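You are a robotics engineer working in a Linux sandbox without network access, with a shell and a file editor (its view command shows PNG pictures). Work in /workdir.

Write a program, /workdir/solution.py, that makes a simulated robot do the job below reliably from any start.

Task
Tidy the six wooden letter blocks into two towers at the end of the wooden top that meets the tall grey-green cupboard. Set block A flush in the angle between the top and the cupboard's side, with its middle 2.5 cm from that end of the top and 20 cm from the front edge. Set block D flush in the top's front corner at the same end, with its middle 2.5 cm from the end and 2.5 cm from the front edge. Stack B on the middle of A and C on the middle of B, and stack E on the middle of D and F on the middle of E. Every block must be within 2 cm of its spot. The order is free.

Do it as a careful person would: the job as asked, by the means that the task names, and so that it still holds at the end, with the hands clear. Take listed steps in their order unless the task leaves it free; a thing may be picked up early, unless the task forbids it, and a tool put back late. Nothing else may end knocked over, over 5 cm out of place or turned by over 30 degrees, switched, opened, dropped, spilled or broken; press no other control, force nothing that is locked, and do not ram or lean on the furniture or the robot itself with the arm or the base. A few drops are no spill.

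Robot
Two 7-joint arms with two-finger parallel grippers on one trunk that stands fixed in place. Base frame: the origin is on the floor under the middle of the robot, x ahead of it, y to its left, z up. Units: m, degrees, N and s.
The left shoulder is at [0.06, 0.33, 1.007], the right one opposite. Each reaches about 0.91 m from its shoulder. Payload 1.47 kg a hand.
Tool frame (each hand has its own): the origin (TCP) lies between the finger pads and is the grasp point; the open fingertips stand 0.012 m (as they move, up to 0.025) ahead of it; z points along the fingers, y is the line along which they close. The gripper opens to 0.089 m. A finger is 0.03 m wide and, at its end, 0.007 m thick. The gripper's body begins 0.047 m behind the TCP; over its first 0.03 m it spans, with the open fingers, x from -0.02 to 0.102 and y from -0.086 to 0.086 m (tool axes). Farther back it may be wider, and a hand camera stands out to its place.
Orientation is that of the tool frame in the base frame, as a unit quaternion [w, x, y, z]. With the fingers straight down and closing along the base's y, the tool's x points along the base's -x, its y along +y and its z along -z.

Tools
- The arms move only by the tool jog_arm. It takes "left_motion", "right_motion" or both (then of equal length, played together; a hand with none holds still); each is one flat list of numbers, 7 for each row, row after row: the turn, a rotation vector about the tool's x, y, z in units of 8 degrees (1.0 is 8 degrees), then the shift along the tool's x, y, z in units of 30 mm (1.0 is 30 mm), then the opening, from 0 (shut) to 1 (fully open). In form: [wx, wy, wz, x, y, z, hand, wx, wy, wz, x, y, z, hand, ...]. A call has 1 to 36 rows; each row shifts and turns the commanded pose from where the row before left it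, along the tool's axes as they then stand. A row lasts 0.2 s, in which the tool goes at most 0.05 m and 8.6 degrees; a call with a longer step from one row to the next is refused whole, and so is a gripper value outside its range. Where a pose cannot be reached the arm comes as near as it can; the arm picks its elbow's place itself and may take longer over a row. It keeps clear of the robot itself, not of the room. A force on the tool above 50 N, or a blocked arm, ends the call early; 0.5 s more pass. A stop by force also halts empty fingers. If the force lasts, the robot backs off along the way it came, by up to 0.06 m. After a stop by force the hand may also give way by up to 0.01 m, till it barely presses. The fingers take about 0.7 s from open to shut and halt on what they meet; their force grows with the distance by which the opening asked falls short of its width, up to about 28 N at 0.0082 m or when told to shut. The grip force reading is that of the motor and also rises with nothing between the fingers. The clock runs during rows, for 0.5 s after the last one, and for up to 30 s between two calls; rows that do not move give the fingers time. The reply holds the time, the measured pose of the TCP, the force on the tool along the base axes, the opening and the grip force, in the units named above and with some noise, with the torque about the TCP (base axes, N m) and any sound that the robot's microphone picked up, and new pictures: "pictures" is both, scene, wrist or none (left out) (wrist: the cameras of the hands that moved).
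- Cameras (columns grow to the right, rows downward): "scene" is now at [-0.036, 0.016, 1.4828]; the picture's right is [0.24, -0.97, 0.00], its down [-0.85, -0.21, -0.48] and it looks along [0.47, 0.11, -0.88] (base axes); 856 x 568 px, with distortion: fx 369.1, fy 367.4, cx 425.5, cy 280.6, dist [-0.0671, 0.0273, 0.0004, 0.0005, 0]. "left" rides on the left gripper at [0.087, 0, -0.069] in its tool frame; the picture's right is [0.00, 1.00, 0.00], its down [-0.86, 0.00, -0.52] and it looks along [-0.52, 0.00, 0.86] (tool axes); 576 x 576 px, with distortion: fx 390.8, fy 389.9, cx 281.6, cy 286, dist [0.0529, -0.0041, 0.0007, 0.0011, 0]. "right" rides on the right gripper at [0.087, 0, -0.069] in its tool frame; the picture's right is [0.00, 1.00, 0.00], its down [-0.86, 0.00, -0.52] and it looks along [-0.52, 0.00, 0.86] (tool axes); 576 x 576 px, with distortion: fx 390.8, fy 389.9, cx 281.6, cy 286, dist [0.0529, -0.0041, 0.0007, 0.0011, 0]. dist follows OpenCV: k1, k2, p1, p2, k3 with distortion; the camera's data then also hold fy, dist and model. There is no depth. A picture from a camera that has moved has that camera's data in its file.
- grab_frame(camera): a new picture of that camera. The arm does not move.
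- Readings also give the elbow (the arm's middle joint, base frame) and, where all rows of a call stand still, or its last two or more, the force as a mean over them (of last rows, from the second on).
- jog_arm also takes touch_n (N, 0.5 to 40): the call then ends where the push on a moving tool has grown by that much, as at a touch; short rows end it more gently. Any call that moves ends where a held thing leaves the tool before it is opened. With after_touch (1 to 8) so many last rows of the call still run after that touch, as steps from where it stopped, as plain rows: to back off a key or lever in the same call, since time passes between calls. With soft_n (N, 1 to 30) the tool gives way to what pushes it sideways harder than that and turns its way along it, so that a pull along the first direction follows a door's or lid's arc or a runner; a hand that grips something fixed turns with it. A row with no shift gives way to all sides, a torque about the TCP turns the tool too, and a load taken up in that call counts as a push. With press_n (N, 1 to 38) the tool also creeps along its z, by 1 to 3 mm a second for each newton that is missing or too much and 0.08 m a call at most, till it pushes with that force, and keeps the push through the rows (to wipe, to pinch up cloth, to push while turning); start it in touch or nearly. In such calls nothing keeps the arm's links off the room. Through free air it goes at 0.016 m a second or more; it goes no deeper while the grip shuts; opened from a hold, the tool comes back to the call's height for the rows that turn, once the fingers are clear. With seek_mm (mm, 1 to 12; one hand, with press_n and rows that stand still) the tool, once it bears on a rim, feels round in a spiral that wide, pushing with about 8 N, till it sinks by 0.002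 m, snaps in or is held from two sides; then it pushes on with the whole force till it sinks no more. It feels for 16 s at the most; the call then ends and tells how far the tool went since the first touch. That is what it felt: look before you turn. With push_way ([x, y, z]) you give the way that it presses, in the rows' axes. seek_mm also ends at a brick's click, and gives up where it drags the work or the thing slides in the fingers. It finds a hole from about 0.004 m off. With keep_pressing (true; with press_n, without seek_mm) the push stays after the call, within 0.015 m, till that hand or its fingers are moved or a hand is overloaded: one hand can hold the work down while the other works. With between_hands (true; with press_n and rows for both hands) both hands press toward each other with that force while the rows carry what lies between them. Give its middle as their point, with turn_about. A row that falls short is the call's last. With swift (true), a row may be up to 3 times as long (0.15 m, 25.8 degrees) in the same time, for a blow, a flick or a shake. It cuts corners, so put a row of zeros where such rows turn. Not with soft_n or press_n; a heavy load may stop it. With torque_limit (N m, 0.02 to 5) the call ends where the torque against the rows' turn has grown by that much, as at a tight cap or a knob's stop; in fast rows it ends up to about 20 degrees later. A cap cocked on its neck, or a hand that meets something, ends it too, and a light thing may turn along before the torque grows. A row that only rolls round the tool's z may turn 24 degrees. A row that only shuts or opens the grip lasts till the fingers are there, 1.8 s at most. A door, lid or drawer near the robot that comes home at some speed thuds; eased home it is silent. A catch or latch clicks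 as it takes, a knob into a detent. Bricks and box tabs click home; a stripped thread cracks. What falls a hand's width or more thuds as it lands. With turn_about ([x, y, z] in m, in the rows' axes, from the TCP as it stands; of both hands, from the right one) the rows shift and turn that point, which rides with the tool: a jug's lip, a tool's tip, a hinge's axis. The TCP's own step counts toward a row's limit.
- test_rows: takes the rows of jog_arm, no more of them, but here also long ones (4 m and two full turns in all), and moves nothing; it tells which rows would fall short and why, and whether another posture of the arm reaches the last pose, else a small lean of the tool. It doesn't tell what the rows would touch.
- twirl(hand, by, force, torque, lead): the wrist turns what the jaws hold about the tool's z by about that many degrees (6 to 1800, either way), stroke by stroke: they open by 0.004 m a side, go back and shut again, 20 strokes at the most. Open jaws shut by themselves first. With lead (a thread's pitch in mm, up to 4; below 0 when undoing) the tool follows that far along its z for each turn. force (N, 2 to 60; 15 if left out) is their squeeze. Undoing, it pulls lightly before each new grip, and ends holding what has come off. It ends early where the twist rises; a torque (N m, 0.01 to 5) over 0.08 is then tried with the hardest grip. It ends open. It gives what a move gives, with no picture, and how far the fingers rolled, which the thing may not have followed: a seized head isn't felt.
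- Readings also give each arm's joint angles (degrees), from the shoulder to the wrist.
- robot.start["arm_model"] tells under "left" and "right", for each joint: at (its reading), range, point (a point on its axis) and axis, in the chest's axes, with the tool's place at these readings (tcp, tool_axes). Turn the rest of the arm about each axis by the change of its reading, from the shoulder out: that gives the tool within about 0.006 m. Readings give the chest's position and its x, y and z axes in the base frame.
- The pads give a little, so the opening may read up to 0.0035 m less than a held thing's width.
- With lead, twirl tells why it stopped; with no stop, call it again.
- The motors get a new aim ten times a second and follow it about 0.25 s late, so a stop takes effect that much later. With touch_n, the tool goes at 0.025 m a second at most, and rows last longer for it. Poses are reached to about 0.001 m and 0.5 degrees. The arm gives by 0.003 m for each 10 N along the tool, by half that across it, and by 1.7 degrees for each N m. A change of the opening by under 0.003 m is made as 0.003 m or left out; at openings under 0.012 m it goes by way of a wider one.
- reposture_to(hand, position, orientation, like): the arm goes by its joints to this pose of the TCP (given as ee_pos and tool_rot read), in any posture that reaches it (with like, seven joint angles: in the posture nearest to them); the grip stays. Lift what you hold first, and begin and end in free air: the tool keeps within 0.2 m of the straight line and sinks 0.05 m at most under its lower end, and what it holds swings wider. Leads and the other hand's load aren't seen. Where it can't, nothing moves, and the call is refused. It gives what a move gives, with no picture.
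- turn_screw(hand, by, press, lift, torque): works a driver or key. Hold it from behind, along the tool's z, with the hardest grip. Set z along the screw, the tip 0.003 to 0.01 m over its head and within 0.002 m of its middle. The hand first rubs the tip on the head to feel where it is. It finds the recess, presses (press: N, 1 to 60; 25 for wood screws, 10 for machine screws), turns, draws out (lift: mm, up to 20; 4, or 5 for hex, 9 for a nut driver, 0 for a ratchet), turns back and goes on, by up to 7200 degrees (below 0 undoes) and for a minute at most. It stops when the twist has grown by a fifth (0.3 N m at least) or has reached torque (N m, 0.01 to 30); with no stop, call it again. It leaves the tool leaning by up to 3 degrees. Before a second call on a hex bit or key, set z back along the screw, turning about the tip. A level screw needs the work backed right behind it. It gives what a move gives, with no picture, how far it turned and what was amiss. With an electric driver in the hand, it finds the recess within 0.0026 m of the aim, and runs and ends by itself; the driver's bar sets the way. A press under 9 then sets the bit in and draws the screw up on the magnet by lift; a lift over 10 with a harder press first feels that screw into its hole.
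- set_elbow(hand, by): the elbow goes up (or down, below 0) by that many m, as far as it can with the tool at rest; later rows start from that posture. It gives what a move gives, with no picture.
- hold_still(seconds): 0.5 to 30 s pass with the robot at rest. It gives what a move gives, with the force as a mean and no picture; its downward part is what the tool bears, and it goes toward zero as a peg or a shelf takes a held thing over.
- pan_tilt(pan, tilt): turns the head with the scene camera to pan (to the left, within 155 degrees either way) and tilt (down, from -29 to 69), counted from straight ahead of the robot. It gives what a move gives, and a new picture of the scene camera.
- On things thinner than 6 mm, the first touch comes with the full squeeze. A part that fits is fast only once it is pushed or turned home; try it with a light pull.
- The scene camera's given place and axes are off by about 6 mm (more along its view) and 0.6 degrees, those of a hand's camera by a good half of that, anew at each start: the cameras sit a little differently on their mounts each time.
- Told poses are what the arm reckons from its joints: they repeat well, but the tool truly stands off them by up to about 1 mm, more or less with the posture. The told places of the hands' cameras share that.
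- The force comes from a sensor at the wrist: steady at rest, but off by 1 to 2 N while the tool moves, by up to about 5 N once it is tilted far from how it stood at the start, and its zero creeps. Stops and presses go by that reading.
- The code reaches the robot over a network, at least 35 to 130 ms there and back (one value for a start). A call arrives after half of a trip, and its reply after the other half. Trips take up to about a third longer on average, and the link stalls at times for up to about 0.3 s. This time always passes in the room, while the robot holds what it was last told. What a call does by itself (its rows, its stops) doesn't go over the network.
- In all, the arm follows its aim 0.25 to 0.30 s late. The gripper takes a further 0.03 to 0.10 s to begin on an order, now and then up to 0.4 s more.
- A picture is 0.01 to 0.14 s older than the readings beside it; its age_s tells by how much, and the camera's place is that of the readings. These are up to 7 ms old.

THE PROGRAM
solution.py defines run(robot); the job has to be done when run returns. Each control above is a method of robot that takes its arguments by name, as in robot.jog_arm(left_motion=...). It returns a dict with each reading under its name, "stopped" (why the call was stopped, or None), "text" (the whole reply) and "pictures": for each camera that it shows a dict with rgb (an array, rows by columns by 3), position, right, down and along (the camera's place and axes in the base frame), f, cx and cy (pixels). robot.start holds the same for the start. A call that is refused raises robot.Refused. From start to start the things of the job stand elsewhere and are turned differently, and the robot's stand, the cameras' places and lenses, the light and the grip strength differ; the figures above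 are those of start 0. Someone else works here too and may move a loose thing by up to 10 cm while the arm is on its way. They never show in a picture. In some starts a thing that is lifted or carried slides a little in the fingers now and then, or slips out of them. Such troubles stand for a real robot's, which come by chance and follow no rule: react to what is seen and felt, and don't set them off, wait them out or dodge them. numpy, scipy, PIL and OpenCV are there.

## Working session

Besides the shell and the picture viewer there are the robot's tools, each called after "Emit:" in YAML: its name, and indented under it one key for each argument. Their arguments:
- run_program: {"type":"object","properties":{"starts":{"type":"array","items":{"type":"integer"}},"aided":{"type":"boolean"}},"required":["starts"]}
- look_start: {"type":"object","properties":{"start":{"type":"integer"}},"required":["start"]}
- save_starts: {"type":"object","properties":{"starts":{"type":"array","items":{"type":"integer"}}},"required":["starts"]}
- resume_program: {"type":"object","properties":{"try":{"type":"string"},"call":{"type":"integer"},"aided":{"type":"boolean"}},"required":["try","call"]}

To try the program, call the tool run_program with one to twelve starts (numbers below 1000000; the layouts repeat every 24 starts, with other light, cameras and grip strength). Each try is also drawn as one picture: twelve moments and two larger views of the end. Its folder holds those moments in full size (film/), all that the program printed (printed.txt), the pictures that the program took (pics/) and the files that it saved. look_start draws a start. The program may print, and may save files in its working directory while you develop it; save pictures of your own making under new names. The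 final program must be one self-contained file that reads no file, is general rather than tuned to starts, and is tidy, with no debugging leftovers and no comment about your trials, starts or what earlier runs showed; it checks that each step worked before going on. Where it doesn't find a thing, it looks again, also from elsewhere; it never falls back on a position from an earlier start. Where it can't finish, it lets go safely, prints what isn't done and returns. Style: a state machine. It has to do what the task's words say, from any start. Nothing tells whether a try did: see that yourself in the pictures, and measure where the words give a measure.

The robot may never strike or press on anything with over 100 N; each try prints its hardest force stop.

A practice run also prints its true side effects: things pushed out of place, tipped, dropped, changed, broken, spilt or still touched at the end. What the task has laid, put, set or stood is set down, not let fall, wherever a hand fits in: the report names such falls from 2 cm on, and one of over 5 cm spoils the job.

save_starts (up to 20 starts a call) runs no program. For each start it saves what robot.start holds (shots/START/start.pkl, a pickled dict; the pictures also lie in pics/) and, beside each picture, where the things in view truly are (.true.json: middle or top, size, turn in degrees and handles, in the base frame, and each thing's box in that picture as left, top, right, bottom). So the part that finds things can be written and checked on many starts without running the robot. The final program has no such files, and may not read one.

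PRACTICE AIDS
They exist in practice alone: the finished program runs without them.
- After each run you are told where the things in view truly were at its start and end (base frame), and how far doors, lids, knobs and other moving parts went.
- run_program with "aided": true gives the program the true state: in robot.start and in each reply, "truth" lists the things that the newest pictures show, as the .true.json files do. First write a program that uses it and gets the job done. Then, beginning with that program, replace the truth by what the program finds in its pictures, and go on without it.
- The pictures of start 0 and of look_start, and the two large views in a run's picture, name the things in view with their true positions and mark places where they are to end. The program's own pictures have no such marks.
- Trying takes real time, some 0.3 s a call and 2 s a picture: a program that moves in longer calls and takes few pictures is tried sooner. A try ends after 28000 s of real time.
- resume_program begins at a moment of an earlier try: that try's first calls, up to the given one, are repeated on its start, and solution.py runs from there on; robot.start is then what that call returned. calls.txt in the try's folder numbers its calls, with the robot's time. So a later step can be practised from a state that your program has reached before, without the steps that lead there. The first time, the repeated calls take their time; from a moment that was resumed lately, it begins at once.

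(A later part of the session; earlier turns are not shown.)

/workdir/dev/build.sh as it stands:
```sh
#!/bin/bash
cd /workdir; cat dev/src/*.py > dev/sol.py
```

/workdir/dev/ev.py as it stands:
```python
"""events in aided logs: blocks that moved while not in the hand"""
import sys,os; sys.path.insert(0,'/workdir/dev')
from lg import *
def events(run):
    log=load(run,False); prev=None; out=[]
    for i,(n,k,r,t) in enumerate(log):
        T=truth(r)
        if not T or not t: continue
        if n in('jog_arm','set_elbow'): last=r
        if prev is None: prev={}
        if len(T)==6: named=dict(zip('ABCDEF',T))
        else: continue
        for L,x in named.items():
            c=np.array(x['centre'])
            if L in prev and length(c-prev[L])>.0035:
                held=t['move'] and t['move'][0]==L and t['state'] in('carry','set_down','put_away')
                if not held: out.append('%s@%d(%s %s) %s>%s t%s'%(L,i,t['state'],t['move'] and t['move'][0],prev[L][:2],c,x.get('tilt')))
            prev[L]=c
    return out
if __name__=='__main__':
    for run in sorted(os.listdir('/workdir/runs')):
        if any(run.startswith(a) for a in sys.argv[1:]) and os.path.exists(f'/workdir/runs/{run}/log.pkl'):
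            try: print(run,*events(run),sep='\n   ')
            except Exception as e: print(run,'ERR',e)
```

Emit:
run_program:
  starts: [54,55,56,57,65,67,75,74]
  aided: true

```text
start 54: the program ran to its end; ended at 279 s after 117 calls; force stops 0; side effects: none; picture: runs/025_start54/film.png
truly, at the start (base frame, m): letter block middle [0.6, 0.204, 0.87], turned 90.0 degrees; letter block middle [0.6, 0.024, 0.87], turned 90.0 degrees; letter block middle [0.475, 0.006, 0.87], turned -146.0 degrees; letter block middle [0.48, 0.204, 0.87], turned 90.0 degrees; letter block middle [0.619, 0.106, 0.87], turned -62.0 degrees; letter block middle [0.497, 0.123, 0.87], turned -169.0 degrees; bath thermometer power button middle [0.49, 0.695, 0.875], slid to -0.0 (shut 0.0, open 0.002); bath thermometer middle [0.49, 0.736, 0.862], turned 90.0 degrees; fresh nappy middle [0.5, 0.53, 0.861]; baby scale tare button middle [0.594, 0.48, 0.877], slid to -0.0 (shut 0.0, open 0.002); used nappy middle [0.51, 0.35, 0.877]; linen cupboard door middle [0.538, -0.484, 1.07], turned to 0.0 degrees (shut 0.0, open 100.0)
truly, at the end (base frame, m): letter block middle [0.606, -0.197, 0.87], turned 0.0 degrees; letter block middle [0.606, -0.198, 0.91], turned 90.0 degrees; letter block middle [0.606, -0.197, 0.95], turned -90.0 degrees; letter block middle [0.432, -0.199, 0.87], turned 90.0 degrees; letter block middle [0.432, -0.199, 0.91], turned -90.0 degrees; letter block middle [0.432, -0.199, 0.95], turned 180.0 degrees; linen cupboard door middle [0.538, -0.484, 1.07], turned to 0.0 degrees (shut 0.0, open 100.0); fresh nappy middle [0.5, 0.53, 0.861]; used nappy middle [0.51, 0.35, 0.877]; baby scale tare button middle [0.594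, 0.48, 0.877], slid to -0.0 (shut 0.0, open 0.002); bath thermometer middle [0.49, 0.736, 0.862], turned 90.0 degrees
truly, parts that move: bath thermometer power button slides from 0 (shut) to 2 (open) mm: -0 at the start, -0 to -0 on the way, -0 at the end; baby scale tare button slides from 0 (shut) to 2 (open) mm: -0 at the start, -0 to -0 on the way, -0 at the end; linen cupboard door turns from 0 (shut) to 100 (open) degrees: 0 at the start, 0 to 0 on the way, 0 at the end; wipes warmer power button slides from 0 (shut) to 2 (open) mm: -0 at the start, -0 to -0 on the way, -0 at the end; wipes warmer lid turns from 0 (shut) to 105 (open) degrees: -0 at the start, -0 to -0 on the way, -0 at the end; cleaning cupboard door turns from 0 (shut) to 100 (open) degrees: 0 at the start, 0 to 0 on the way, 0 at the end
room [ 0.4061 -0.2238  0.8492] 0.05 0.102 ABCDEF
38 A:r l26 h-180>90 
51 B:l l26 h90>90 
64 C:l l26 h125>90 
66 approach>SEARCH
68 search>CHOOSE
68 C:l l26 h38>90 
79 D:l l0 h90>90 
89 E:l l13 h118>90 
100 F:l l0 h-169>-180 
Both towers stand.
cpu 49

start 55: the program ran to its end; ended at 314 s after 133 calls; force stops 0; side effects: none; picture: runs/025_start55/film.png
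truly, at the start (base frame, m): letter block middle [0.6, 0.24, 0.87], turned 90.0 degrees; letter block middle [0.6, 0.06, 0.87], turned 90.0 degrees; letter block middle [0.48, 0.06, 0.87], turned 90.0 degrees; letter block middle [0.48, 0.24, 0.87], turned 90.0 degrees; letter block middle [0.593, 0.157, 0.87], turned 54.0 degrees; letter block middle [0.504, 0.169, 0.87], turned -41.0 degrees; used nappy middle [0.51, 0.35, 0.877]; fresh nappy middle [0.5, 0.53, 0.861]; wipes warmer power button middle [0.711, 0.13, 0.87], slid to -0.0 (shut 0.0, open 0.002); linen cupboard door middle [0.538, -0.484, 1.07], turned to 0.0 degrees (shut 0.0, open 100.0)
truly, at the end (base frame, m): letter block middle [0.607, -0.198, 0.87], turned 0.0 degrees; letter block middle [0.607, -0.199, 0.91], turned 90.0 degrees; letter block middle [0.606, -0.199, 0.95], turned 180.0 degrees; letter block middle [0.431, -0.197, 0.87], turned 0.0 degrees; letter block middle [0.431, -0.197, 0.91], turned 0.0 degrees; letter block middle [0.43, -0.197, 0.95], turned -90.0 degrees; linen cupboard door middle [0.538, -0.484, 1.07], turned to 0.0 degrees (shut 0.0, open 100.0); fresh nappy middle [0.5, 0.53, 0.861]; used nappy middle [0.51, 0.35, 0.877]; baby scale tare button middle [0.594, 0.48, 0.877], slid to -0.0 (shut 0.0, open 0.002); bath thermometer middle [0.49, 0.736, 0.862], turned 90.0 degrees
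truly, parts that move: wipes warmer power button slides from 0 (shut) to 2 (open) mm: -0 at the start, -0 to -0 on the way, -0 at the end; linen cupboard door turns from 0 (shut) to 100 (open) degrees: 0 at the start, 0 to 0 on the way, 0 at the end; bath thermometer power button slides from 0 (shut) to 2 (open) mm: -0 at the start, -0 to -0 on the way, -0 at the end; baby scale tare button slides from 0 (shut) to 2 (open) mm: -0 at the start, -0 to -0 on the way, -0 at the end; wipes warmer lid turns from 0 (shut) to 105 (open) degrees: -0 at the start, -0 to -0 on the way, -0 at the end; top care drawer slides from 0 (shut) to 376 (open) mm: 0 at the start, 0 to 0 on the way, 0 at the end; cleaning cupboard door turns from 0 (shut) to 100 (open) degrees: 0 at the start, 0 to 0 on the way, 0 at the end
room [ 0.4066 -0.2223  0.8504] 0.08 0.113 ABCDEF
38 A:l l26 h-180>90 
   [51 untwist l [-72, -10, 90]>[0, -10, 22] 2s]
51 B:l l26 h90>90 
61 C:l l40 h0>90 
67 set_down>PUT_AWAY
67 put_away>CARRY
72 B:l l40 h89>90 
82 C:l l40 h90>90 
93 D:l l0 h-90>-180 
104 E:l l0 h144>90 
116 F:l l0 h140>90 
Both towers stand.
cpu 52

start 56: the program ran to its end; ended at 247 s after 110 calls; force stops 0; side effects: none; picture: runs/025_start56/film.png
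truly, at the start (base frame, m): letter block middle [0.659, 0.135, 0.87], turned -94.0 degrees; letter block middle [0.662, -0.041, 0.87], turned -6.0 degrees; letter block middle [0.531, -0.022, 0.87], turned 162.0 degrees; letter block middle [0.53, 0.146, 0.87], turned 90.0 degrees; letter block middle [0.668, 0.058, 0.87], turned 169.0 degrees; letter block middle [0.548, 0.047, 0.87], turned 100.0 degrees; bath thermometer power button middle [0.54, 0.645, 0.875], slid to -0.0 (shut 0.0, open 0.002); bath thermometer middle [0.54, 0.686, 0.862], turned 90.0 degrees; fresh nappy middle [0.55, 0.48, 0.861]; baby scale tare button middle [0.644, 0.43, 0.877], slid to -0.0 (shut 0.0, open 0.002); used nappy middle [0.56, 0.3, 0.877]
truly, at the end (base frame, m): letter block middle [0.657, -0.249, 0.87], turned -180.0 degrees; letter block middle [0.658, -0.248, 0.91], turned -90.0 degrees; letter block middle [0.658, -0.248, 0.95], turned -180.0 degrees; letter block middle [0.482, -0.248, 0.87], turned 90.0 degrees; letter block middle [0.483, -0.248, 0.91], turned 90.0 degrees; letter block middle [0.484, -0.247, 0.95], turned 90.0 degrees; linen cupboard door middle [0.588, -0.534, 1.07], turned to 0.0 degrees (shut 0.0, open 100.0); fresh nappy middle [0.55, 0.48, 0.861]; used nappy middle [0.56, 0.3, 0.877]; bath thermometer power button middle [0.54, 0.645, 0.875], slid to -0.0 (shut 0.0, open 0.002); bath thermometer middle [0.54, 0.686, 0.862], turned 90.0 degrees; baby scale tare button middle [0.644, 0.43, 0.877], slid to -0.0 (shut 0.0, open 0.002)
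truly, parts that move: bath thermometer power button slides from 0 (shut) to 2 (open) mm: -0 at the start, -0 to -0 on the way, -0 at the end; baby scale tare button slides from 0 (shut) to 2 (open) mm: -0 at the start, -0 to -0 on the way, -0 at the end; linen cupboard door turns from 0 (shut) to 100 (open) degrees: 0 at the start, 0 to 0 on the way, 0 at the end; wipes warmer power button slides from 0 (shut) to 2 (open) mm: -0 at the start, -0 to -0 on the way, -0 at the end; wipes warmer lid turns from 0 (shut) to 105 (open) degrees: -0 at the start, -0 to -0 on the way, -0 at the end; cleaning cupboard door turns from 0 (shut) to 100 (open) degrees: 0 at the start, 0 to 0 on the way, 0 at the end
room [ 0.4565 -0.2733  0.8498] -0.01 0.102 ABCDEF
38 A:r l26 h176>90 
50 B:r l26 h174>90 
61 C:r l26 h72>90 
72 D:r l0 h90>90 
82 E:r l13 h169>90 
93 F:r l13 h100>90 
Both towers stand.
cpu 45

start 57: the program ran to its end; ended at 269 s after 112 calls; force stops 0; side effects: none; picture: runs/025_start57/film.png
truly, at the start (base frame, m): letter block middle [0.6, 0.307, 0.87], turned 90.0 degrees; letter block middle [0.6, 0.127, 0.87], turned 90.0 degrees; letter block middle [0.48, 0.127, 0.87], turned 90.0 degrees; letter block middle [0.48, 0.307, 0.87], turned 90.0 degrees; letter block middle [0.61, 0.217, 0.87], turned 90.0 degrees; letter block middle [0.504, 0.235, 0.87], turned 154.0 degrees; used nappy middle [0.51, 0.4, 0.877]; fresh nappy middle [0.5, 0.58, 0.861]; wipes warmer lid middle [0.789, 0.11, 0.959], turned to -0.0 degrees (shut 0.0, open 105.0); baby scale tare button middle [0.594, 0.53, 0.877], slid to -0.0 (shut 0.0, open 0.002); wipes warmer power button middle [0.711, 0.18, 0.87], slid to -0.0 (shut 0.0, open 0.002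); wipes warmer middle [0.788, 0.11, 0.901], turned -90.0 degrees; linen cupboard door middle [0.538, -0.434, 1.07], turned to 0.0 degrees (shut 0.0, open 100.0)
truly, at the end (base frame, m): letter block middle [0.607, -0.148, 0.87], turned 0.0 degrees; letter block middle [0.607, -0.148, 0.91], turned 90.0 degrees; letter block middle [0.607, -0.148, 0.95], turned 180.0 degrees; letter block middle [0.431, -0.149, 0.87], turned 0.0 degrees; letter block middle [0.431, -0.148, 0.91], turned 90.0 degrees; letter block middle [0.43, -0.148, 0.95], turned 90.0 degrees; linen cupboard door middle [0.538, -0.434, 1.07], turned to 0.0 degrees (shut 0.0, open 100.0); used nappy middle [0.51, 0.4, 0.877]; fresh nappy middle [0.5, 0.58, 0.861]; baby scale tare button middle [0.594, 0.53, 0.877], slid to -0.0 (shut 0.0, open 0.002)
truly, parts that move: wipes warmer lid turns from 0 (shut) to 105 (open) degrees: -0 at the start, -0 to -0 on the way, -0 at the end; baby scale tare button slides from 0 (shut) to 2 (open) mm: -0 at the start, -0 to -0 on the way, -0 at the end; wipes warmer power button slides from 0 (shut) to 2 (open) mm: -0 at the start, -0 to -0 on the way, -0 at the end; linen cupboard door turns from 0 (shut) to 100 (open) degrees: 0 at the start, 0 to 0 on the way, 0 at the end; bath thermometer power button slides from 0 (shut) to 2 (open) mm: -0 at the start, -0 to -0 on the way, -0 at the end; top care drawer slides from 0 (shut) to 376 (open) mm: 0 at the start, 0 to 0 on the way, 0 at the end; cleaning cupboard door turns from 0 (shut) to 100 (open) degrees: 0 at the start, 0 to 0 on the way, 0 at the end
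room [ 0.4058 -0.1732  0.8495] -0.08 0.098 ABCDEF
38 A:l l26 h-180>90 
   [52 untwist l [-75, -11, 88]>[-3, -10, 20] 2s]
52 B:l l26 h90>90 
63 C:l l40 h0>90 
74 D:l l0 h-90>180 
84 E:l l0 h180>180 
95 F:l l0 h-116>180 
Both towers stand.
cpu 48

start 65: the program ran to its end; ended at 727 s after 217 calls; force stops 0; side effects: none; picture: runs/025_start65/film.png
truly, at the start (base frame, m): letter block middle [0.7, 0.23, 0.87], turned 90.0 degrees; letter block middle [0.713, 0.073, 0.87], turned 40.0 degrees; letter block middle [0.592, 0.063, 0.87], turned 22.0 degrees; letter block middle [0.58, 0.23, 0.87], turned 90.0 degrees; letter block middle [0.71, 0.14, 0.87], turned 90.0 degrees; letter block middle [0.59, 0.14, 0.87], turned 90.0 degrees; used nappy middle [0.61, 0.35, 0.877]; fresh nappy middle [0.6, 0.53, 0.861]
truly, at the end (base frame, m): letter block middle [0.704, -0.199, 0.87], turned 4.0 degrees; letter block middle [0.704, -0.199, 0.91], turned -82.0 degrees; letter block middle [0.705, -0.199, 0.95], turned -78.0 degrees; letter block middle [0.53, -0.195, 0.87], turned 90.0 degrees; letter block middle [0.531, -0.195, 0.91], turned 90.0 degrees; letter block middle [0.531, -0.195, 0.95], turned 90.0 degrees; linen cupboard door middle [0.638, -0.484, 1.07], turned to 0.0 degrees (shut 0.0, open 100.0); fresh nappy middle [0.6, 0.53, 0.861]; used nappy middle [0.61, 0.35, 0.877]
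truly, parts that move: bath thermometer power button slides from 0 (shut) to 2 (open) mm: -0 at the start, -0 to -0 on the way, -0 at the end; linen cupboard door turns from 0 (shut) to 100 (open) degrees: 0 at the start, 0 to 0 on the way, 0 at the end; wipes warmer power button slides from 0 (shut) to 2 (open) mm: -0 at the start, -0 to -0 on the way, -0 at the end; wipes warmer lid turns from 0 (shut) to 105 (open) degrees: -0 at the start, -0 to -0 on the way, -0 at the end; baby scale tare button slides from 0 (shut) to 2 (open) mm: -0 at the start, -0 to -0 on the way, -0 at the end; top care drawer slides from 0 (shut) to 376 (open) mm: 0 at the start, 0 to 0 on the way, 0 at the end; cleaning cupboard door turns from 0 (shut) to 100 (open) degrees: 0 at the start, 0 to 0 on the way, 0 at the end
room [ 0.5038 -0.2211  0.8511] -0.29 0.088 ABCDEF
38 A:l l-26 h0>0 [ 0.664 -0.092  0.871]
   [43 jog_arm t=110.1] stopped in row 17 (left hand): the held thing left the tool; the commanded pose is now the measured one
43 carry>DROPPED
46 dropped>CHOOSE
46 choose>SEARCH
54 search>INSPECT
72 inspect {'A': -48} 0
   [75 untwist r [-47, 4, 89]>[39, -10, 1] 3s]
75 A:r l13 h132>22 [ 0.634 -0.092  0.871]
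   [80 jog_arm t=235.4] stopped in row 18 (right hand): the held thing left the tool; the commanded pose is now the measured one
80 carry>DROPPED
83 dropped>CHOOSE
83 choose>SEARCH
91 search>INSPECT
99 inspect {'A': -151} 0
   [102 untwist r [127, 9, -92]>[33, -10, 6] 3s]
102 A:r l40TIP h-151>0 [ 0.665 -0.032  0.871]
112 choose>INSPECT
120 inspect {} 0
120 A:r l13 h179>-158 [ 0.695 -0.002  0.871]
129 A:r l33 h-159>94 
139 B:l l33 h-140>180 [ 0.695 -0.062  0.871]
151 B:r l33 h-180>98 
164 C:r l33 h-158>102 
175 D:l l13 h180>180 
187 E:l l13 h179>180 
198 F:l l26 h90>90 
200 approach>CHOOSE
200 F:l l26 h180>180 
Both towers stand.
cpu 326

start 67: the program ran to its end; ended at 501 s after 185 calls; force stops 0; side effects: none; picture: runs/025_start67/film.png
truly, at the start (base frame, m): letter block middle [0.7, 0.173, 0.87], turned 90.0 degrees; letter block middle [0.688, -0.023, 0.87], turned 5.0 degrees; letter block middle [0.58, -0.007, 0.87], turned 90.0 degrees; letter block middle [0.58, 0.173, 0.87], turned 90.0 degrees; letter block middle [0.703, 0.082, 0.87], turned -131.0 degrees; letter block middle [0.59, 0.083, 0.87], turned 90.0 degrees; used nappy middle [0.61, 0.35, 0.877]
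truly, at the end (base frame, m): letter block middle [0.706, -0.197, 0.87], turned 180.0 degrees; letter block middle [0.706, -0.196, 0.91], turned -82.0 degrees; letter block middle [0.705, -0.197, 0.95], turned 12.0 degrees; letter block middle [0.532, -0.199, 0.87], turned 90.0 degrees; letter block middle [0.531, -0.199, 0.91], turned -180.0 degrees; letter block middle [0.532, -0.198, 0.95], turned 90.0 degrees; linen cupboard door middle [0.638, -0.484, 1.07], turned to 0.0 degrees (shut 0.0, open 100.0); fresh nappy middle [0.6, 0.53, 0.861]; used nappy middle [0.61, 0.35, 0.877]; bath thermometer power button middle [0.59, 0.695, 0.875], slid to -0.0 (shut 0.0, open 0.002)
truly, parts that move: bath thermometer power button slides from 0 (shut) to 2 (open) mm: -0 at the start, -0 to -0 on the way, -0 at the end; linen cupboard door turns from 0 (shut) to 100 (open) degrees: 0 at the start, 0 to 0 on the way, 0 at the end; wipes warmer power button slides from 0 (shut) to 2 (open) mm: -0 at the start, -0 to -0 on the way, -0 at the end; wipes warmer lid turns from 0 (shut) to 105 (open) degrees: -0 at the start, -0 to -0 on the way, -0 at the end; baby scale tare button slides from 0 (shut) to 2 (open) mm: -0 at the start, -0 to -0 on the way, -0 at the end; cleaning cupboard door turns from 0 (shut) to 100 (open) degrees: 0 at the start, 0 to 0 on the way, 0 at the end
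room [ 0.5059 -0.2243  0.8492] -0.03 0.114 ABCDEF
38 A:l l13 h180>180 [ 0.636 -0.094  0.869]
48 A:r l26 h-180>90 
   [55 jog_arm t=140.4] stopped in row 6 (right hand): the held thing left the tool; the commanded pose is now the measured one
55 carry>DROPPED
58 dropped>CHOOSE
58 choose>INSPECT
76 inspect {'A': -92} 0
76 A:l l26 h88>90 [ 0.636 -0.094  0.869]
86 choose>INSPECT
94 inspect {} 0
94 A:r l26 h90>90 
106 B:r l26 h-175>98 
117 C:r l33 h180>102 
128 D:r l13 h-180>180 
138 E:l l13 h-131>180 
151 F:l l26 h90>90 
   [157 jog_arm t=438.5] stopped in row 5 (left hand): the held thing left the tool; the commanded pose is now the measured one
157 carry>DROPPED
160 dropped>CHOOSE
160 choose>INSPECT
168 inspect {} 0
168 F:l l26 h81>90 
Both towers stand.
cpu 150

start 75: the program ran to its end; ended at 403 s after 150 calls; force stops 0; side effects: none; picture: runs/025_start75/film.png
truly, at the start (base frame, m): letter block middle [0.75, 0.179, 0.87], turned 90.0 degrees; letter block middle [0.75, -0.001, 0.87], turned 90.0 degrees; letter block middle [0.638, 0.012, 0.87], turned 104.0 degrees; letter block middle [0.63, 0.179, 0.87], turned 90.0 degrees; letter block middle [0.76, 0.089, 0.87], turned 90.0 degrees; letter block middle [0.632, 0.075, 0.87], turned -165.0 degrees; bath thermometer power button middle [0.64, 0.645, 0.875], slid to -0.0 (shut 0.0, open 0.002); bath thermometer middle [0.64, 0.686, 0.862], turned 90.0 degrees; fresh nappy middle [0.65, 0.48, 0.861]
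truly, at the end (base frame, m): letter block middle [0.756, -0.246, 0.87], turned 16.0 degrees; letter block middle [0.757, -0.246, 0.91], turned 20.0 degrees; letter block middle [0.757, -0.244, 0.95], turned 20.0 degrees; letter block middle [0.583, -0.246, 0.87], turned 90.0 degrees; letter block middle [0.583, -0.246, 0.91], turned 90.0 degrees; letter block middle [0.584, -0.245, 0.95], turned -180.0 degrees; linen cupboard door middle [0.688, -0.534, 1.07], turned to 0.0 degrees (shut 0.0, open 100.0); fresh nappy middle [0.65, 0.48, 0.861]
truly, parts that move: bath thermometer power button slides from 0 (shut) to 2 (open) mm: -0 at the start, -0 to -0 on the way, -0 at the end; linen cupboard door turns from 0 (shut) to 100 (open) degrees: 0 at the start, 0 to 0 on the way, 0 at the end; wipes warmer power button slides from 0 (shut) to 2 (open) mm: -0 at the start, -0 to -0 on the way, -0 at the end; wipes warmer lid turns from 0 (shut) to 105 (open) degrees: -0 at the start, -0 to -0 on the way, -0 at the end; baby scale tare button slides from 0 (shut) to 2 (open) mm: -0 at the start, -0 to -0 on the way, -0 at the end; top care drawer slides from 0 (shut) to 376 (open) mm: 0 at the start, 0 to 0 on the way, 0 at the end; cleaning cupboard door turns from 0 (shut) to 100 (open) degrees: 0 at the start, 0 to 0 on the way, 0 at the end
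room [ 0.5566 -0.2712  0.8507] 0.08 0.071 ABCDEF
   [41 untwist l [-72, -10, 89]>[-1, -10, 22] 2s]
41 A:l l-38 h0>-22 [ 0.746 -0.141  0.871]
51 A:r l40 h159>106 
64 B:r l26 h180>-180 [ 0.746 -0.111  0.871]
   [77 untwist r [-50, 8, 89]>[41, -9, -6] 3s]
77 B:r l40 h180>110 
88 C:r l0 h104>90 [ 0.686 -0.141  0.871]
98 C:r l40 h179>110 
109 D:r l26 h-180>-180 
119 E:r l-38 h0>0 
   [133 untwist r [108, 1, -74]>[34, -10, 0] 2s]
133 F:r l13 h-165>-180 
Both towers stand.
cpu 105

start 74: the program ran to its end; ended at 246 s after 110 calls; force stops 0; side effects: none; picture: runs/025_start74/film.png
truly, at the start (base frame, m): letter block middle [0.65, 0.121, 0.87], turned 90.0 degrees; letter block middle [0.643, -0.042, 0.87], turned 125.0 degrees; letter block middle [0.53, -0.059, 0.87], turned 90.0 degrees; letter block middle [0.53, 0.121, 0.87], turned 90.0 degrees; letter block middle [0.647, 0.037, 0.87], turned -170.0 degrees; letter block middle [0.549, 0.022, 0.87], turned 111.0 degrees; bath thermometer power button middle [0.54, 0.645, 0.875], slid to -0.0 (shut 0.0, open 0.002); bath thermometer middle [0.54, 0.686, 0.862], turned 90.0 degrees; fresh nappy middle [0.55, 0.48, 0.861]; baby scale tare button middle [0.644, 0.43, 0.877], slid to -0.0 (shut 0.0, open 0.002)
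truly, at the end (base frame, m): letter block middle [0.656, -0.247, 0.87], turned 0.0 degrees; letter block middle [0.657, -0.246, 0.91], turned 90.0 degrees; letter block middle [0.658, -0.246, 0.95], turned 90.0 degrees; letter block middle [0.482, -0.247, 0.87], turned 90.0 degrees; letter block middle [0.484, -0.247, 0.91], turned 180.0 degrees; letter block middle [0.485, -0.246, 0.95], turned 90.0 degrees; linen cupboard door middle [0.588, -0.534, 1.07], turned to 0.0 degrees (shut 0.0, open 100.0); fresh nappy middle [0.55, 0.48, 0.861]; used nappy middle [0.56, 0.3, 0.877]; bath thermometer power button middle [0.54, 0.645, 0.875], slid to -0.0 (shut 0.0, open 0.002); bath thermometer middle [0.54, 0.686, 0.862], turned 90.0 degrees; baby scale tare button middle [0.644, 0.43, 0.877], slid to -0.0 (shut 0.0, open 0.002)
truly, parts that move: bath thermometer power button slides from 0 (shut) to 2 (open) mm: -0 at the start, -0 to -0 on the way, -0 at the end; baby scale tare button slides from 0 (shut) to 2 (open) mm: -0 at the start, -0 to -0 on the way, -0 at the end; linen cupboard door turns from 0 (shut) to 100 (open) degrees: 0 at the start, 0 to 0 on the way, 0 at the end; wipes warmer power button slides from 0 (shut) to 2 (open) mm: -0 at the start, -0 to -0 on the way, -0 at the end; wipes warmer lid turns from 0 (shut) to 105 (open) degrees: -0 at the start, -0 to -0 on the way, -0 at the end; cleaning cupboard door turns from 0 (shut) to 100 (open) degrees: 0 at the start, 0 to 0 on the way, 0 at the end
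room [ 0.4561 -0.2729  0.8493] 0.01 0.102 ABCDEF
38 A:r l26 h180>90 
50 B:r l26 h124>90 
61 C:r l40 h90>90 
72 D:r l0 h90>90 
82 E:r l13 h-170>-180 
93 F:r l13 h111>90 
Both towers stand.
cpu 45
```

```bash
cd /workdir; bash dev/build.sh; wc dev/sol.py; python3 dev/ev.py 025; python3 dev/t22.py 025 2>&1 | tail -30
```

```text
 1761 10068 86700 dev/sol.py
025_start54
   C@52(approach B) [0.475 0.006]>[0.472 0.057 0.87 ] t0
025_start55
025_start56
025_start57
025_start65
   A@79(grasp A) [ 0.712 -0.11 ]>[ 0.709 -0.112  0.87 ] t90
025_start67
025_start74
025_start75
025_start65 56 A 8 7 bare side -48 | tilt 90 err [-4.  0.] -4/8 37/29 67/22 49/16
025_start65 93 A 4 4 bare side -151 | tilt 90 err [-2.  1.] 32/22 50/9 48/66 27/10
025_start65 114 A 4 4 top side None | tilt 0 err [-2. -0.] 35/16 51/9 42/11 15/35
025_start67 60 A 8 5 top side -92 | tilt 90 err [-0. -1.] 59/10 50/76 21/10 61/23
025_start67 88 A 4 4 top side None | tilt 90 err [-0. -1.] 56/6 12/28 9/8 54/16
025_start67 162 F 4 4 top side None | tilt 0 err [0. 0.] 51/9 50/7 51/9 41/58
```

```bash
cd /workdir; cat dev/src/00_head.py dev/src/10_view.py dev/src/20_letters.py
```

```text
"""Stack six letter blocks into two towers at the cupboard end of a wooden top.

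The robot first measures the top, the cupboard, the blocks and the things around them, and
calibrates its hand cameras on the blocks' letters. A state machine then moves one block at a
time, looking before each grasp, before each set-down and after it. Every move is checked against
a model of the arm and the room. Lengths are in metres and angles in radians, in the base frame.
"""
import itertools
from collections import Counter
from contextlib import suppress
from dataclasses import dataclass, replace
from enum import Enum, auto
from functools import cached_property

import cv2
import numpy as np
from scipy import ndimage
from scipy.optimize import least_squares
from scipy.spatial.transform import Rotation

HANDS = ("left", "right")
DEG = np.pi / 180
UP = np.array([0.0, 0.0, 1.0])

SIDE = 0.04    # edge of a block
PANEL = 0.030  # edge of the coloured panel that bears the letter

# Each tower from the bottom up, with its middle's distance from the front edge and from the end.
TOWERS = {"ABC": (0.20, 0.025), "DEF": (0.025, 0.025)}
LETTERS = "".join(TOWERS)
SUPPORTS = {upper: lower for tower in TOWERS for lower, upper in zip(tower, tower[1:])}


# ---------------------------------------------------------------------------- geometry

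def turn(vector):
    """Rotation matrix of a rotation vector."""
    return cv2.Rodrigues(np.asarray(vector, float))[0]


def turn_of(matrix):
    """Rotation vector of a rotation matrix."""
    return Rotation.from_matrix(matrix).as_rotvec()


def yawed(angle):
    return turn(UP * angle)


def bearing(vector):
    return np.arctan2(vector[1], vector[0])


def wrap(angle, period=2 * np.pi):
    return (angle + period / 2) % period - period / 2


def length(vector):
    return np.linalg.norm(vector, axis=-1)


def first(things):
    """The first of these that is not None, or None."""
    return next(filter(None, things), None)


def lattice(*axes):
    """All combinations of the axes' values, as an array with one more dimension."""
    return np.stack(np.meshgrid(*axes, indexing="ij"), axis=-1)


def box_distance(points, centre, axes, half):
    """Signed distance of points from a box."""
    excess = np.abs((points - centre) @ axes) - half
    return length(np.maximum(excess, 0)) + np.minimum(excess.max(axis=-1), 0)


@dataclass
class Block:
    centre: np.ndarray
    yaw: float

    @property
    def axes(self):
        return yawed(self.yaw)

    @property
    def top(self):
        return self.centre[2] + SIDE / 2

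    @property
    def sides(self):
        """The same block four times, with each of its sides as +x."""
        return [replace(self, yaw=self.yaw + k * np.pi / 2) for k in range(4)]

    def apart(self, other):
        """The level distance between two blocks' middles."""
        return length((self.centre - other.centre)[:2])

    def above(self, other):
        return self.top > other.top + SIDE / 2 and self.apart(other) < SIDE

    def overlaps(self, other):
        return length(self.centre - other.centre) < 0.75 * SIDE

    def facing(self, heading):
        """The same block, with its yaw taken from the side that faces most nearly this way."""
        return Block(self.centre, heading + wrap(self.yaw - heading, np.pi / 2))

    def differs(self, other):
        return (length(self.centre - other.centre) > 0.006
                or abs(wrap(self.yaw - other.yaw, np.pi / 2)) > 5 * DEG)


# ---------------------------------------------------------------------------- pictures

class View:
    """A picture with its camera. `mount` corrects the told camera: a shift and a turn."""

    def __init__(self, camera, picture, mount):
        self.camera, self.picture, self.mount = camera, picture, mount
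        self.rgb = picture["rgb"].astype(np.float32)
        self.focal = np.array([picture["f"], picture.get("fy", picture["f"])])
        self.middle = np.array([picture["cx"], picture["cy"]])
        self.dist = np.asarray(picture.get("dist", np.zeros(5)), float)
        told = np.column_stack([picture[axis] for axis in ("right", "down", "along")])
        self.told_axes = Rotation.from_matrix(told).as_matrix()

    @property
    def position(self):
        return self.picture["position"] + self.told_axes @ self.mount[:3]

    @property
    def axes(self):
        return self.told_axes @ turn(self.mount[3:])

    @cached_property
    def hues(self):
        """Brightness, blueness and greenness, from the colours' logarithms."""
        return np.log(self.rgb + 10) @ np.float32([[1 / 3] * 3, [-1, 0, 1], [-0.7, 1.4, -0.7]]).T

    @cached_property
    def warmth(self):
        """Red over blue: high on wood, in light and shade alike."""
        return -self.hues[..., 1]

    @cached_property
    def usable(self):
        """1 where the picture shows the room, 0 on and next to the black fingers in its lower half."""
        dark = cv2.blur(self.rgb.max(axis=2), (7, 7)) < 0.4 * np.percentile(self.rgb, 75)
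        dark[:round(self.middle[1] + 0.05 * self.focal[1])] = False
        dark = cv2.morphologyEx(dark.astype(np.uint8), cv2.MORPH_OPEN, np.ones((9, 9)))
        return 1 - cv2.dilate(dark, np.ones((13, 13))).astype(np.float32)

    def project(self, points):
        """Pixels of points; far outside the picture for those out of view."""
        local = (points - self.position) @ self.axes
        depth = np.maximum(local[..., 2], 1e-3)
        x, y = (np.clip(local[..., i] / depth, -3, 3) for i in (0, 1))
        k1, k2, p1, p2, k3 = self.dist
        r2 = np.minimum(x * x + y * y, 3.0)
        gain = 1 + r2 * (k1 + r2 * (k2 + r2 * k3))
        bent = np.stack([x * gain + 2 * p1 * x * y + p2 * (r2 + 2 * x * x),
                         y * gain + 2 * p2 * x * y + p1 * (r2 + 2 * y * y)], axis=-1)
        return np.where(local[..., 2:] > 1e-3, bent * self.focal + self.middle, -1e3)

    def sample(self, points, image=None):
        """The picture (or an image like it) at points; zero outside it."""
        image = self.rgb if image is None else image
        pixels = self.project(points).astype(np.float32)
        values = cv2.remap(image, pixels.reshape(pixels.shape[0], -1, 2), None, cv2.INTER_LINEAR)
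        return values.reshape(points.shape[:-1] + image.shape[2:])

    def shows(self, middle):
        """Whether a block with this middle is in the picture, clear of the fingers."""
        return self.sample(middle + lattice(*[(-SIDE / 2, SIDE / 2)] * 3), self.usable).min() > 0.99

    def lift(self, pixels, height):
        """The points at this height that the pixels show."""
        ideal = cv2.undistortPoints(((pixels - self.middle) / self.focal).reshape(-1, 1, 2),
                                    np.eye(3), self.dist)[:, 0]
        rays = np.column_stack([ideal, np.ones(len(ideal))]) @ self.axes.T
        return self.position + rays * ((height - self.position[2]) / rays[:, 2:])


def flat_grid(x, y, height):
    return lattice(x, y, [height])[:, :, 0]


# ---------------------------------------------------------------------------- letters

def arc(x, y, rx, ry, start, end):
    angles = np.linspace(start, end, 14) * DEG
    return list(zip(x + rx * np.cos(angles), y + ry * np.sin(angles)))


# The letters' strokes in mm from the panel's middle, x to the right and y up.
STROKES = {
    "A": [[(-10.6, -14), (0, 14), (10.2, -14)], [(-6, -4), (6, -4)]],
    "B": [[(-8, -14), (-8, 14)], [(-7, 10), *arc(2.5, 5.2, 4.6, 4.8, 90, -90), (-7, 0.4)],
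          [*arc(3, -4.8, 5.5, 5.2, 90, -90), (-7, -10)]],
    "C": [arc(0.7, 0, 9.6, 10.7, 41, 322)],
    "D": [[(-8.2, -14), (-8.2, 14)], [(-7, 10), *arc(0.6, 0, 8.2, 10, 90, -90), (-7, -10)]],
    "E": [[(-7, -14), (-7, 14)], [(-7, 10.2), (7.7, 10.2)], [(-7, 0.1), (6.6, 0.1)],
          [(-7, -10.2), (8.4, -10.2)]],
    "F": [[(-6.2, -14), (-6.2, 14)], [(-6, 10.2), (7.1, 10.2)], [(-6, -1.2), (6.7, -1.2)]],
}
STROKE_WIDTH, LETTER_HEIGHT = 4.6, 25.0
FACE_MM = np.arange(-18.0, 18.5)
FACE = flat_grid(FACE_MM / 1000, FACE_MM / 1000, 0.0)  # sample points on a block's face
IN_PANEL = (np.abs(FACE[..., :2]).max(axis=-1) < PANEL / 2 - 0.0015).ravel()


def fine_pattern(image):
    """An image without its grain and without the slow changes that shadows make."""
    return (cv2.GaussianBlur(image, (0, 0), 0.9, borderType=cv2.BORDER_REPLICATE)
            - cv2.GaussianBlur(image, (0, 0), 3.0, borderType=cv2.BORDER_REPLICATE))


def draw_face(strokes):
    """Two images on FACE: the panel and the letter."""
    fine = lattice(*[np.arange(-18.4, 18.5, 0.2)] * 2)
    ink = np.zeros(fine.shape[:2], np.uint8)
    for stroke in strokes:
        corners = np.round((np.array(stroke)[:, ::-1] + 18.4) * 5).astype(np.int32)
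        cv2.polylines(ink, [corners], False, 1, round(STROKE_WIDTH * 5))
    ink[np.abs(fine[..., 1]) > LETTER_HEIGHT / 2] = 0
    panel = np.abs(fine).max(axis=-1) < PANEL * 500
    return [ndimage.gaussian_filter(layer.astype(np.float32), 3)[2::5, 2::5] for layer in (panel, ink)]


def orthonormal(images):
    """Columns that hold what each image adds to those before it."""
    basis, scales = np.linalg.qr(np.column_stack([image.ravel() for image in images]))
    return (basis * np.sign(np.diag(scales))).astype(np.float32)


FACES = {letter: draw_face(strokes) for letter, strokes in STROKES.items()}
PATTERNS = {letter: orthonormal(map(fine_pattern, face)) for letter, face in FACES.items()}
READINGS = list(itertools.product(LETTERS, range(4)))  # a letter, and its quarter turns
# For the first search, on every other point: even or sloping light, then each reading's patterns.
SLOPES = [FACE[::2, ::2, 0] ** i * FACE[::2, ::2, 1] ** j for i, j in ((0, 0), (1, 0), (0, 1), (1, 1))]
COARSE_PATTERNS = np.column_stack([orthonormal(SLOPES)] + [
    orthonormal(SLOPES + [np.rot90(image, k)[::2, ::2] for image in FACES[letter]])[:, -2:]
    for letter, k in READINGS])


@dataclass
class Sighting:
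    """A letter panel seen on a block's top."""
    letter: str
    block: Block
    pixel: np.ndarray
    size: float        # apparent size over the true size
    below: float       # how far the panel lies below the camera
    quality: float     # share of the face's contrast that panel and letter explain
    legibility: float  # how well the inside of the panel matches the letter
    ink: float         # the letter's contrast over the panel's

    @property
    def faint(self):
        """Only F, which is white on cream, stands out so little from its panel."""
        return self.ink < 0.3

    @property
    def clear(self):
        legible = self.legibility > 0.55 or self.quality > 0.8 if self.faint else self.legibility > 0.8
        return (legible and self.faint == (self.letter == "F") and self.quality > 0.65
                and abs(self.size - 1) < min(0.025 + 0.008 / self.below, 0.1))


def face_pattern(view, height, x, y, yaw, size=1.0):
    colours = view.sample(size * FACE @ yawed(yaw).T + [x, y, height], view.hues)
    return fine_pattern(colours).reshape(-1, 3)


def legibility(face, letter):
    panel, ink = PATTERNS[letter].T
    paleness = (face - np.outer(panel, panel @ face))[IN_PANEL] @ [1, 0.5, 0]
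    return paleness @ ink[IN_PANEL] / (length(paleness) * length(ink[IN_PANEL]) + 1e-9)


def fit_panel(view, height, letter, guess):
    """Align a letter's pattern with the picture, from a guess of x, y and yaw."""
    basis = PATTERNS[letter]
    unit = np.array([0.001, 0.001, 0.05, 0.05])

    def misfit(pose):
        face = face_pattern(view, height, *pose)
        return (face - basis @ (basis.T @ face)).ravel() / (np.linalg.norm(face) + 0.01)

    pose = np.array([*guess, 1.0])
    for _ in range(12):
        slopes = np.column_stack([misfit(pose + step) - misfit(pose - step)
                                  for step in np.diag(0.25 * unit)]) / 0.5
        change = np.clip(np.linalg.lstsq(slopes, -misfit(pose), rcond=None)[0], -1.5, 1.5)
        pose += change * unit
        if np.abs(change).max() < 0.02:
            break
    face, middle = face_pattern(view, height, *pose), np.array([*pose[:2], height])
    panel, ink = length(basis.T @ face)
    return Sighting(letter, Block(middle - UP * SIDE / 2, wrap(pose[2])), view.project(middle), pose[3],
                    below=view.position[2] - height,
                    quality=(panel ** 2 + ink ** 2) / (np.sum(face ** 2) + 0.01),
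                    legibility=legibility(face, letter), ink=ink / (panel + 1e-9))


def read_panel(view, height, spot):
    """The letter panel that best fits the picture within a few mm of a spot, or None."""
    span, size = np.arange(-28, 29) / 1000, len(FACE_MM)
    patch = flat_grid(span, span, 0.0)
    yaws = np.arange(0, 90, 7.5) * DEG
    hues = view.sample(np.array([patch @ yawed(yaw).T for yaw in yaws]) + [*spot, height], view.hues)
    windows = np.lib.stride_tricks.sliding_window_view(
        hues - hues.mean(axis=(0, 1, 2)), (size, size), axis=(1, 2))[..., ::2, ::2]
    windows = windows.reshape(*windows.shape[:4], -1)
    parts = np.sum((windows @ COARSE_PATTERNS) ** 2, axis=3)
    contrast = np.einsum("...ck,...ck->...", windows, windows) - parts[..., :len(SLOPES)].sum(axis=-1)
    scores = (parts[..., len(SLOPES)::2] + parts[..., len(SLOPES) + 1::2]) / (contrast[..., None] + 0.1)
    if scores.max() < 0.4:
        return None
    yaw, i, j, reading = np.unravel_index(scores.argmax(), scores.shape)
    letter, k = READINGS[reading]
    offset = yawed(yaws[yaw]) @ patch[i + size // 2, j + size // 2]
    seen = fit_panel(view, height, letter, (*(spot + offset[:2]), yaws[yaw] + k * np.pi / 2))
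    # A faint letter hardly counts beside the panel's rim, so read it again without the rim.
    poses = [(*seen.block.centre[:2], seen.block.yaw + k * np.pi / 2) for k in range(4)]
    faces = [face_pattern(view, height, *pose, seen.size) for pose in poses]
    readings = [(letter, k) for letter, k in READINGS if (letter == "F") == seen.faint]
    letter, k = max(readings, key=lambda reading: legibility(faces[reading[1]], reading[0]))
    return seen if (letter, k) == (seen.letter, 0) else fit_panel(view, height, letter, poses[k])


def find_panels(view, height, middle, reach):
    """The letter panels that lie at this height within `reach` of `middle`."""
    step = 0.002
    span = np.arange(-reach - 0.03, reach + 0.03, step)
    grid = flat_grid(middle[0] + span, middle[1] + span, height)
    blue = np.log(np.maximum(view.sample(grid)[..., 2], 50))
    radius = length(lattice(*[np.arange(-15, 16) * step] * 2))
    disc, ring = radius < 0.014, (radius > 0.022) & (radius < 0.03)
    paler = cv2.filter2D(blue, -1, disc / disc.sum() - ring / ring.sum())
    peaks = np.argwhere((paler == ndimage.maximum_filter(paler, 11)) & (paler > 0.15))
    peaks = sorted(map(tuple, peaks), key=lambda peak: -paler[peak])[:24]
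    seen = (read_panel(view, height, grid[peak][:2]) for peak in peaks)
    return [sighting for sighting in seen if sighting and sighting.clear]
```

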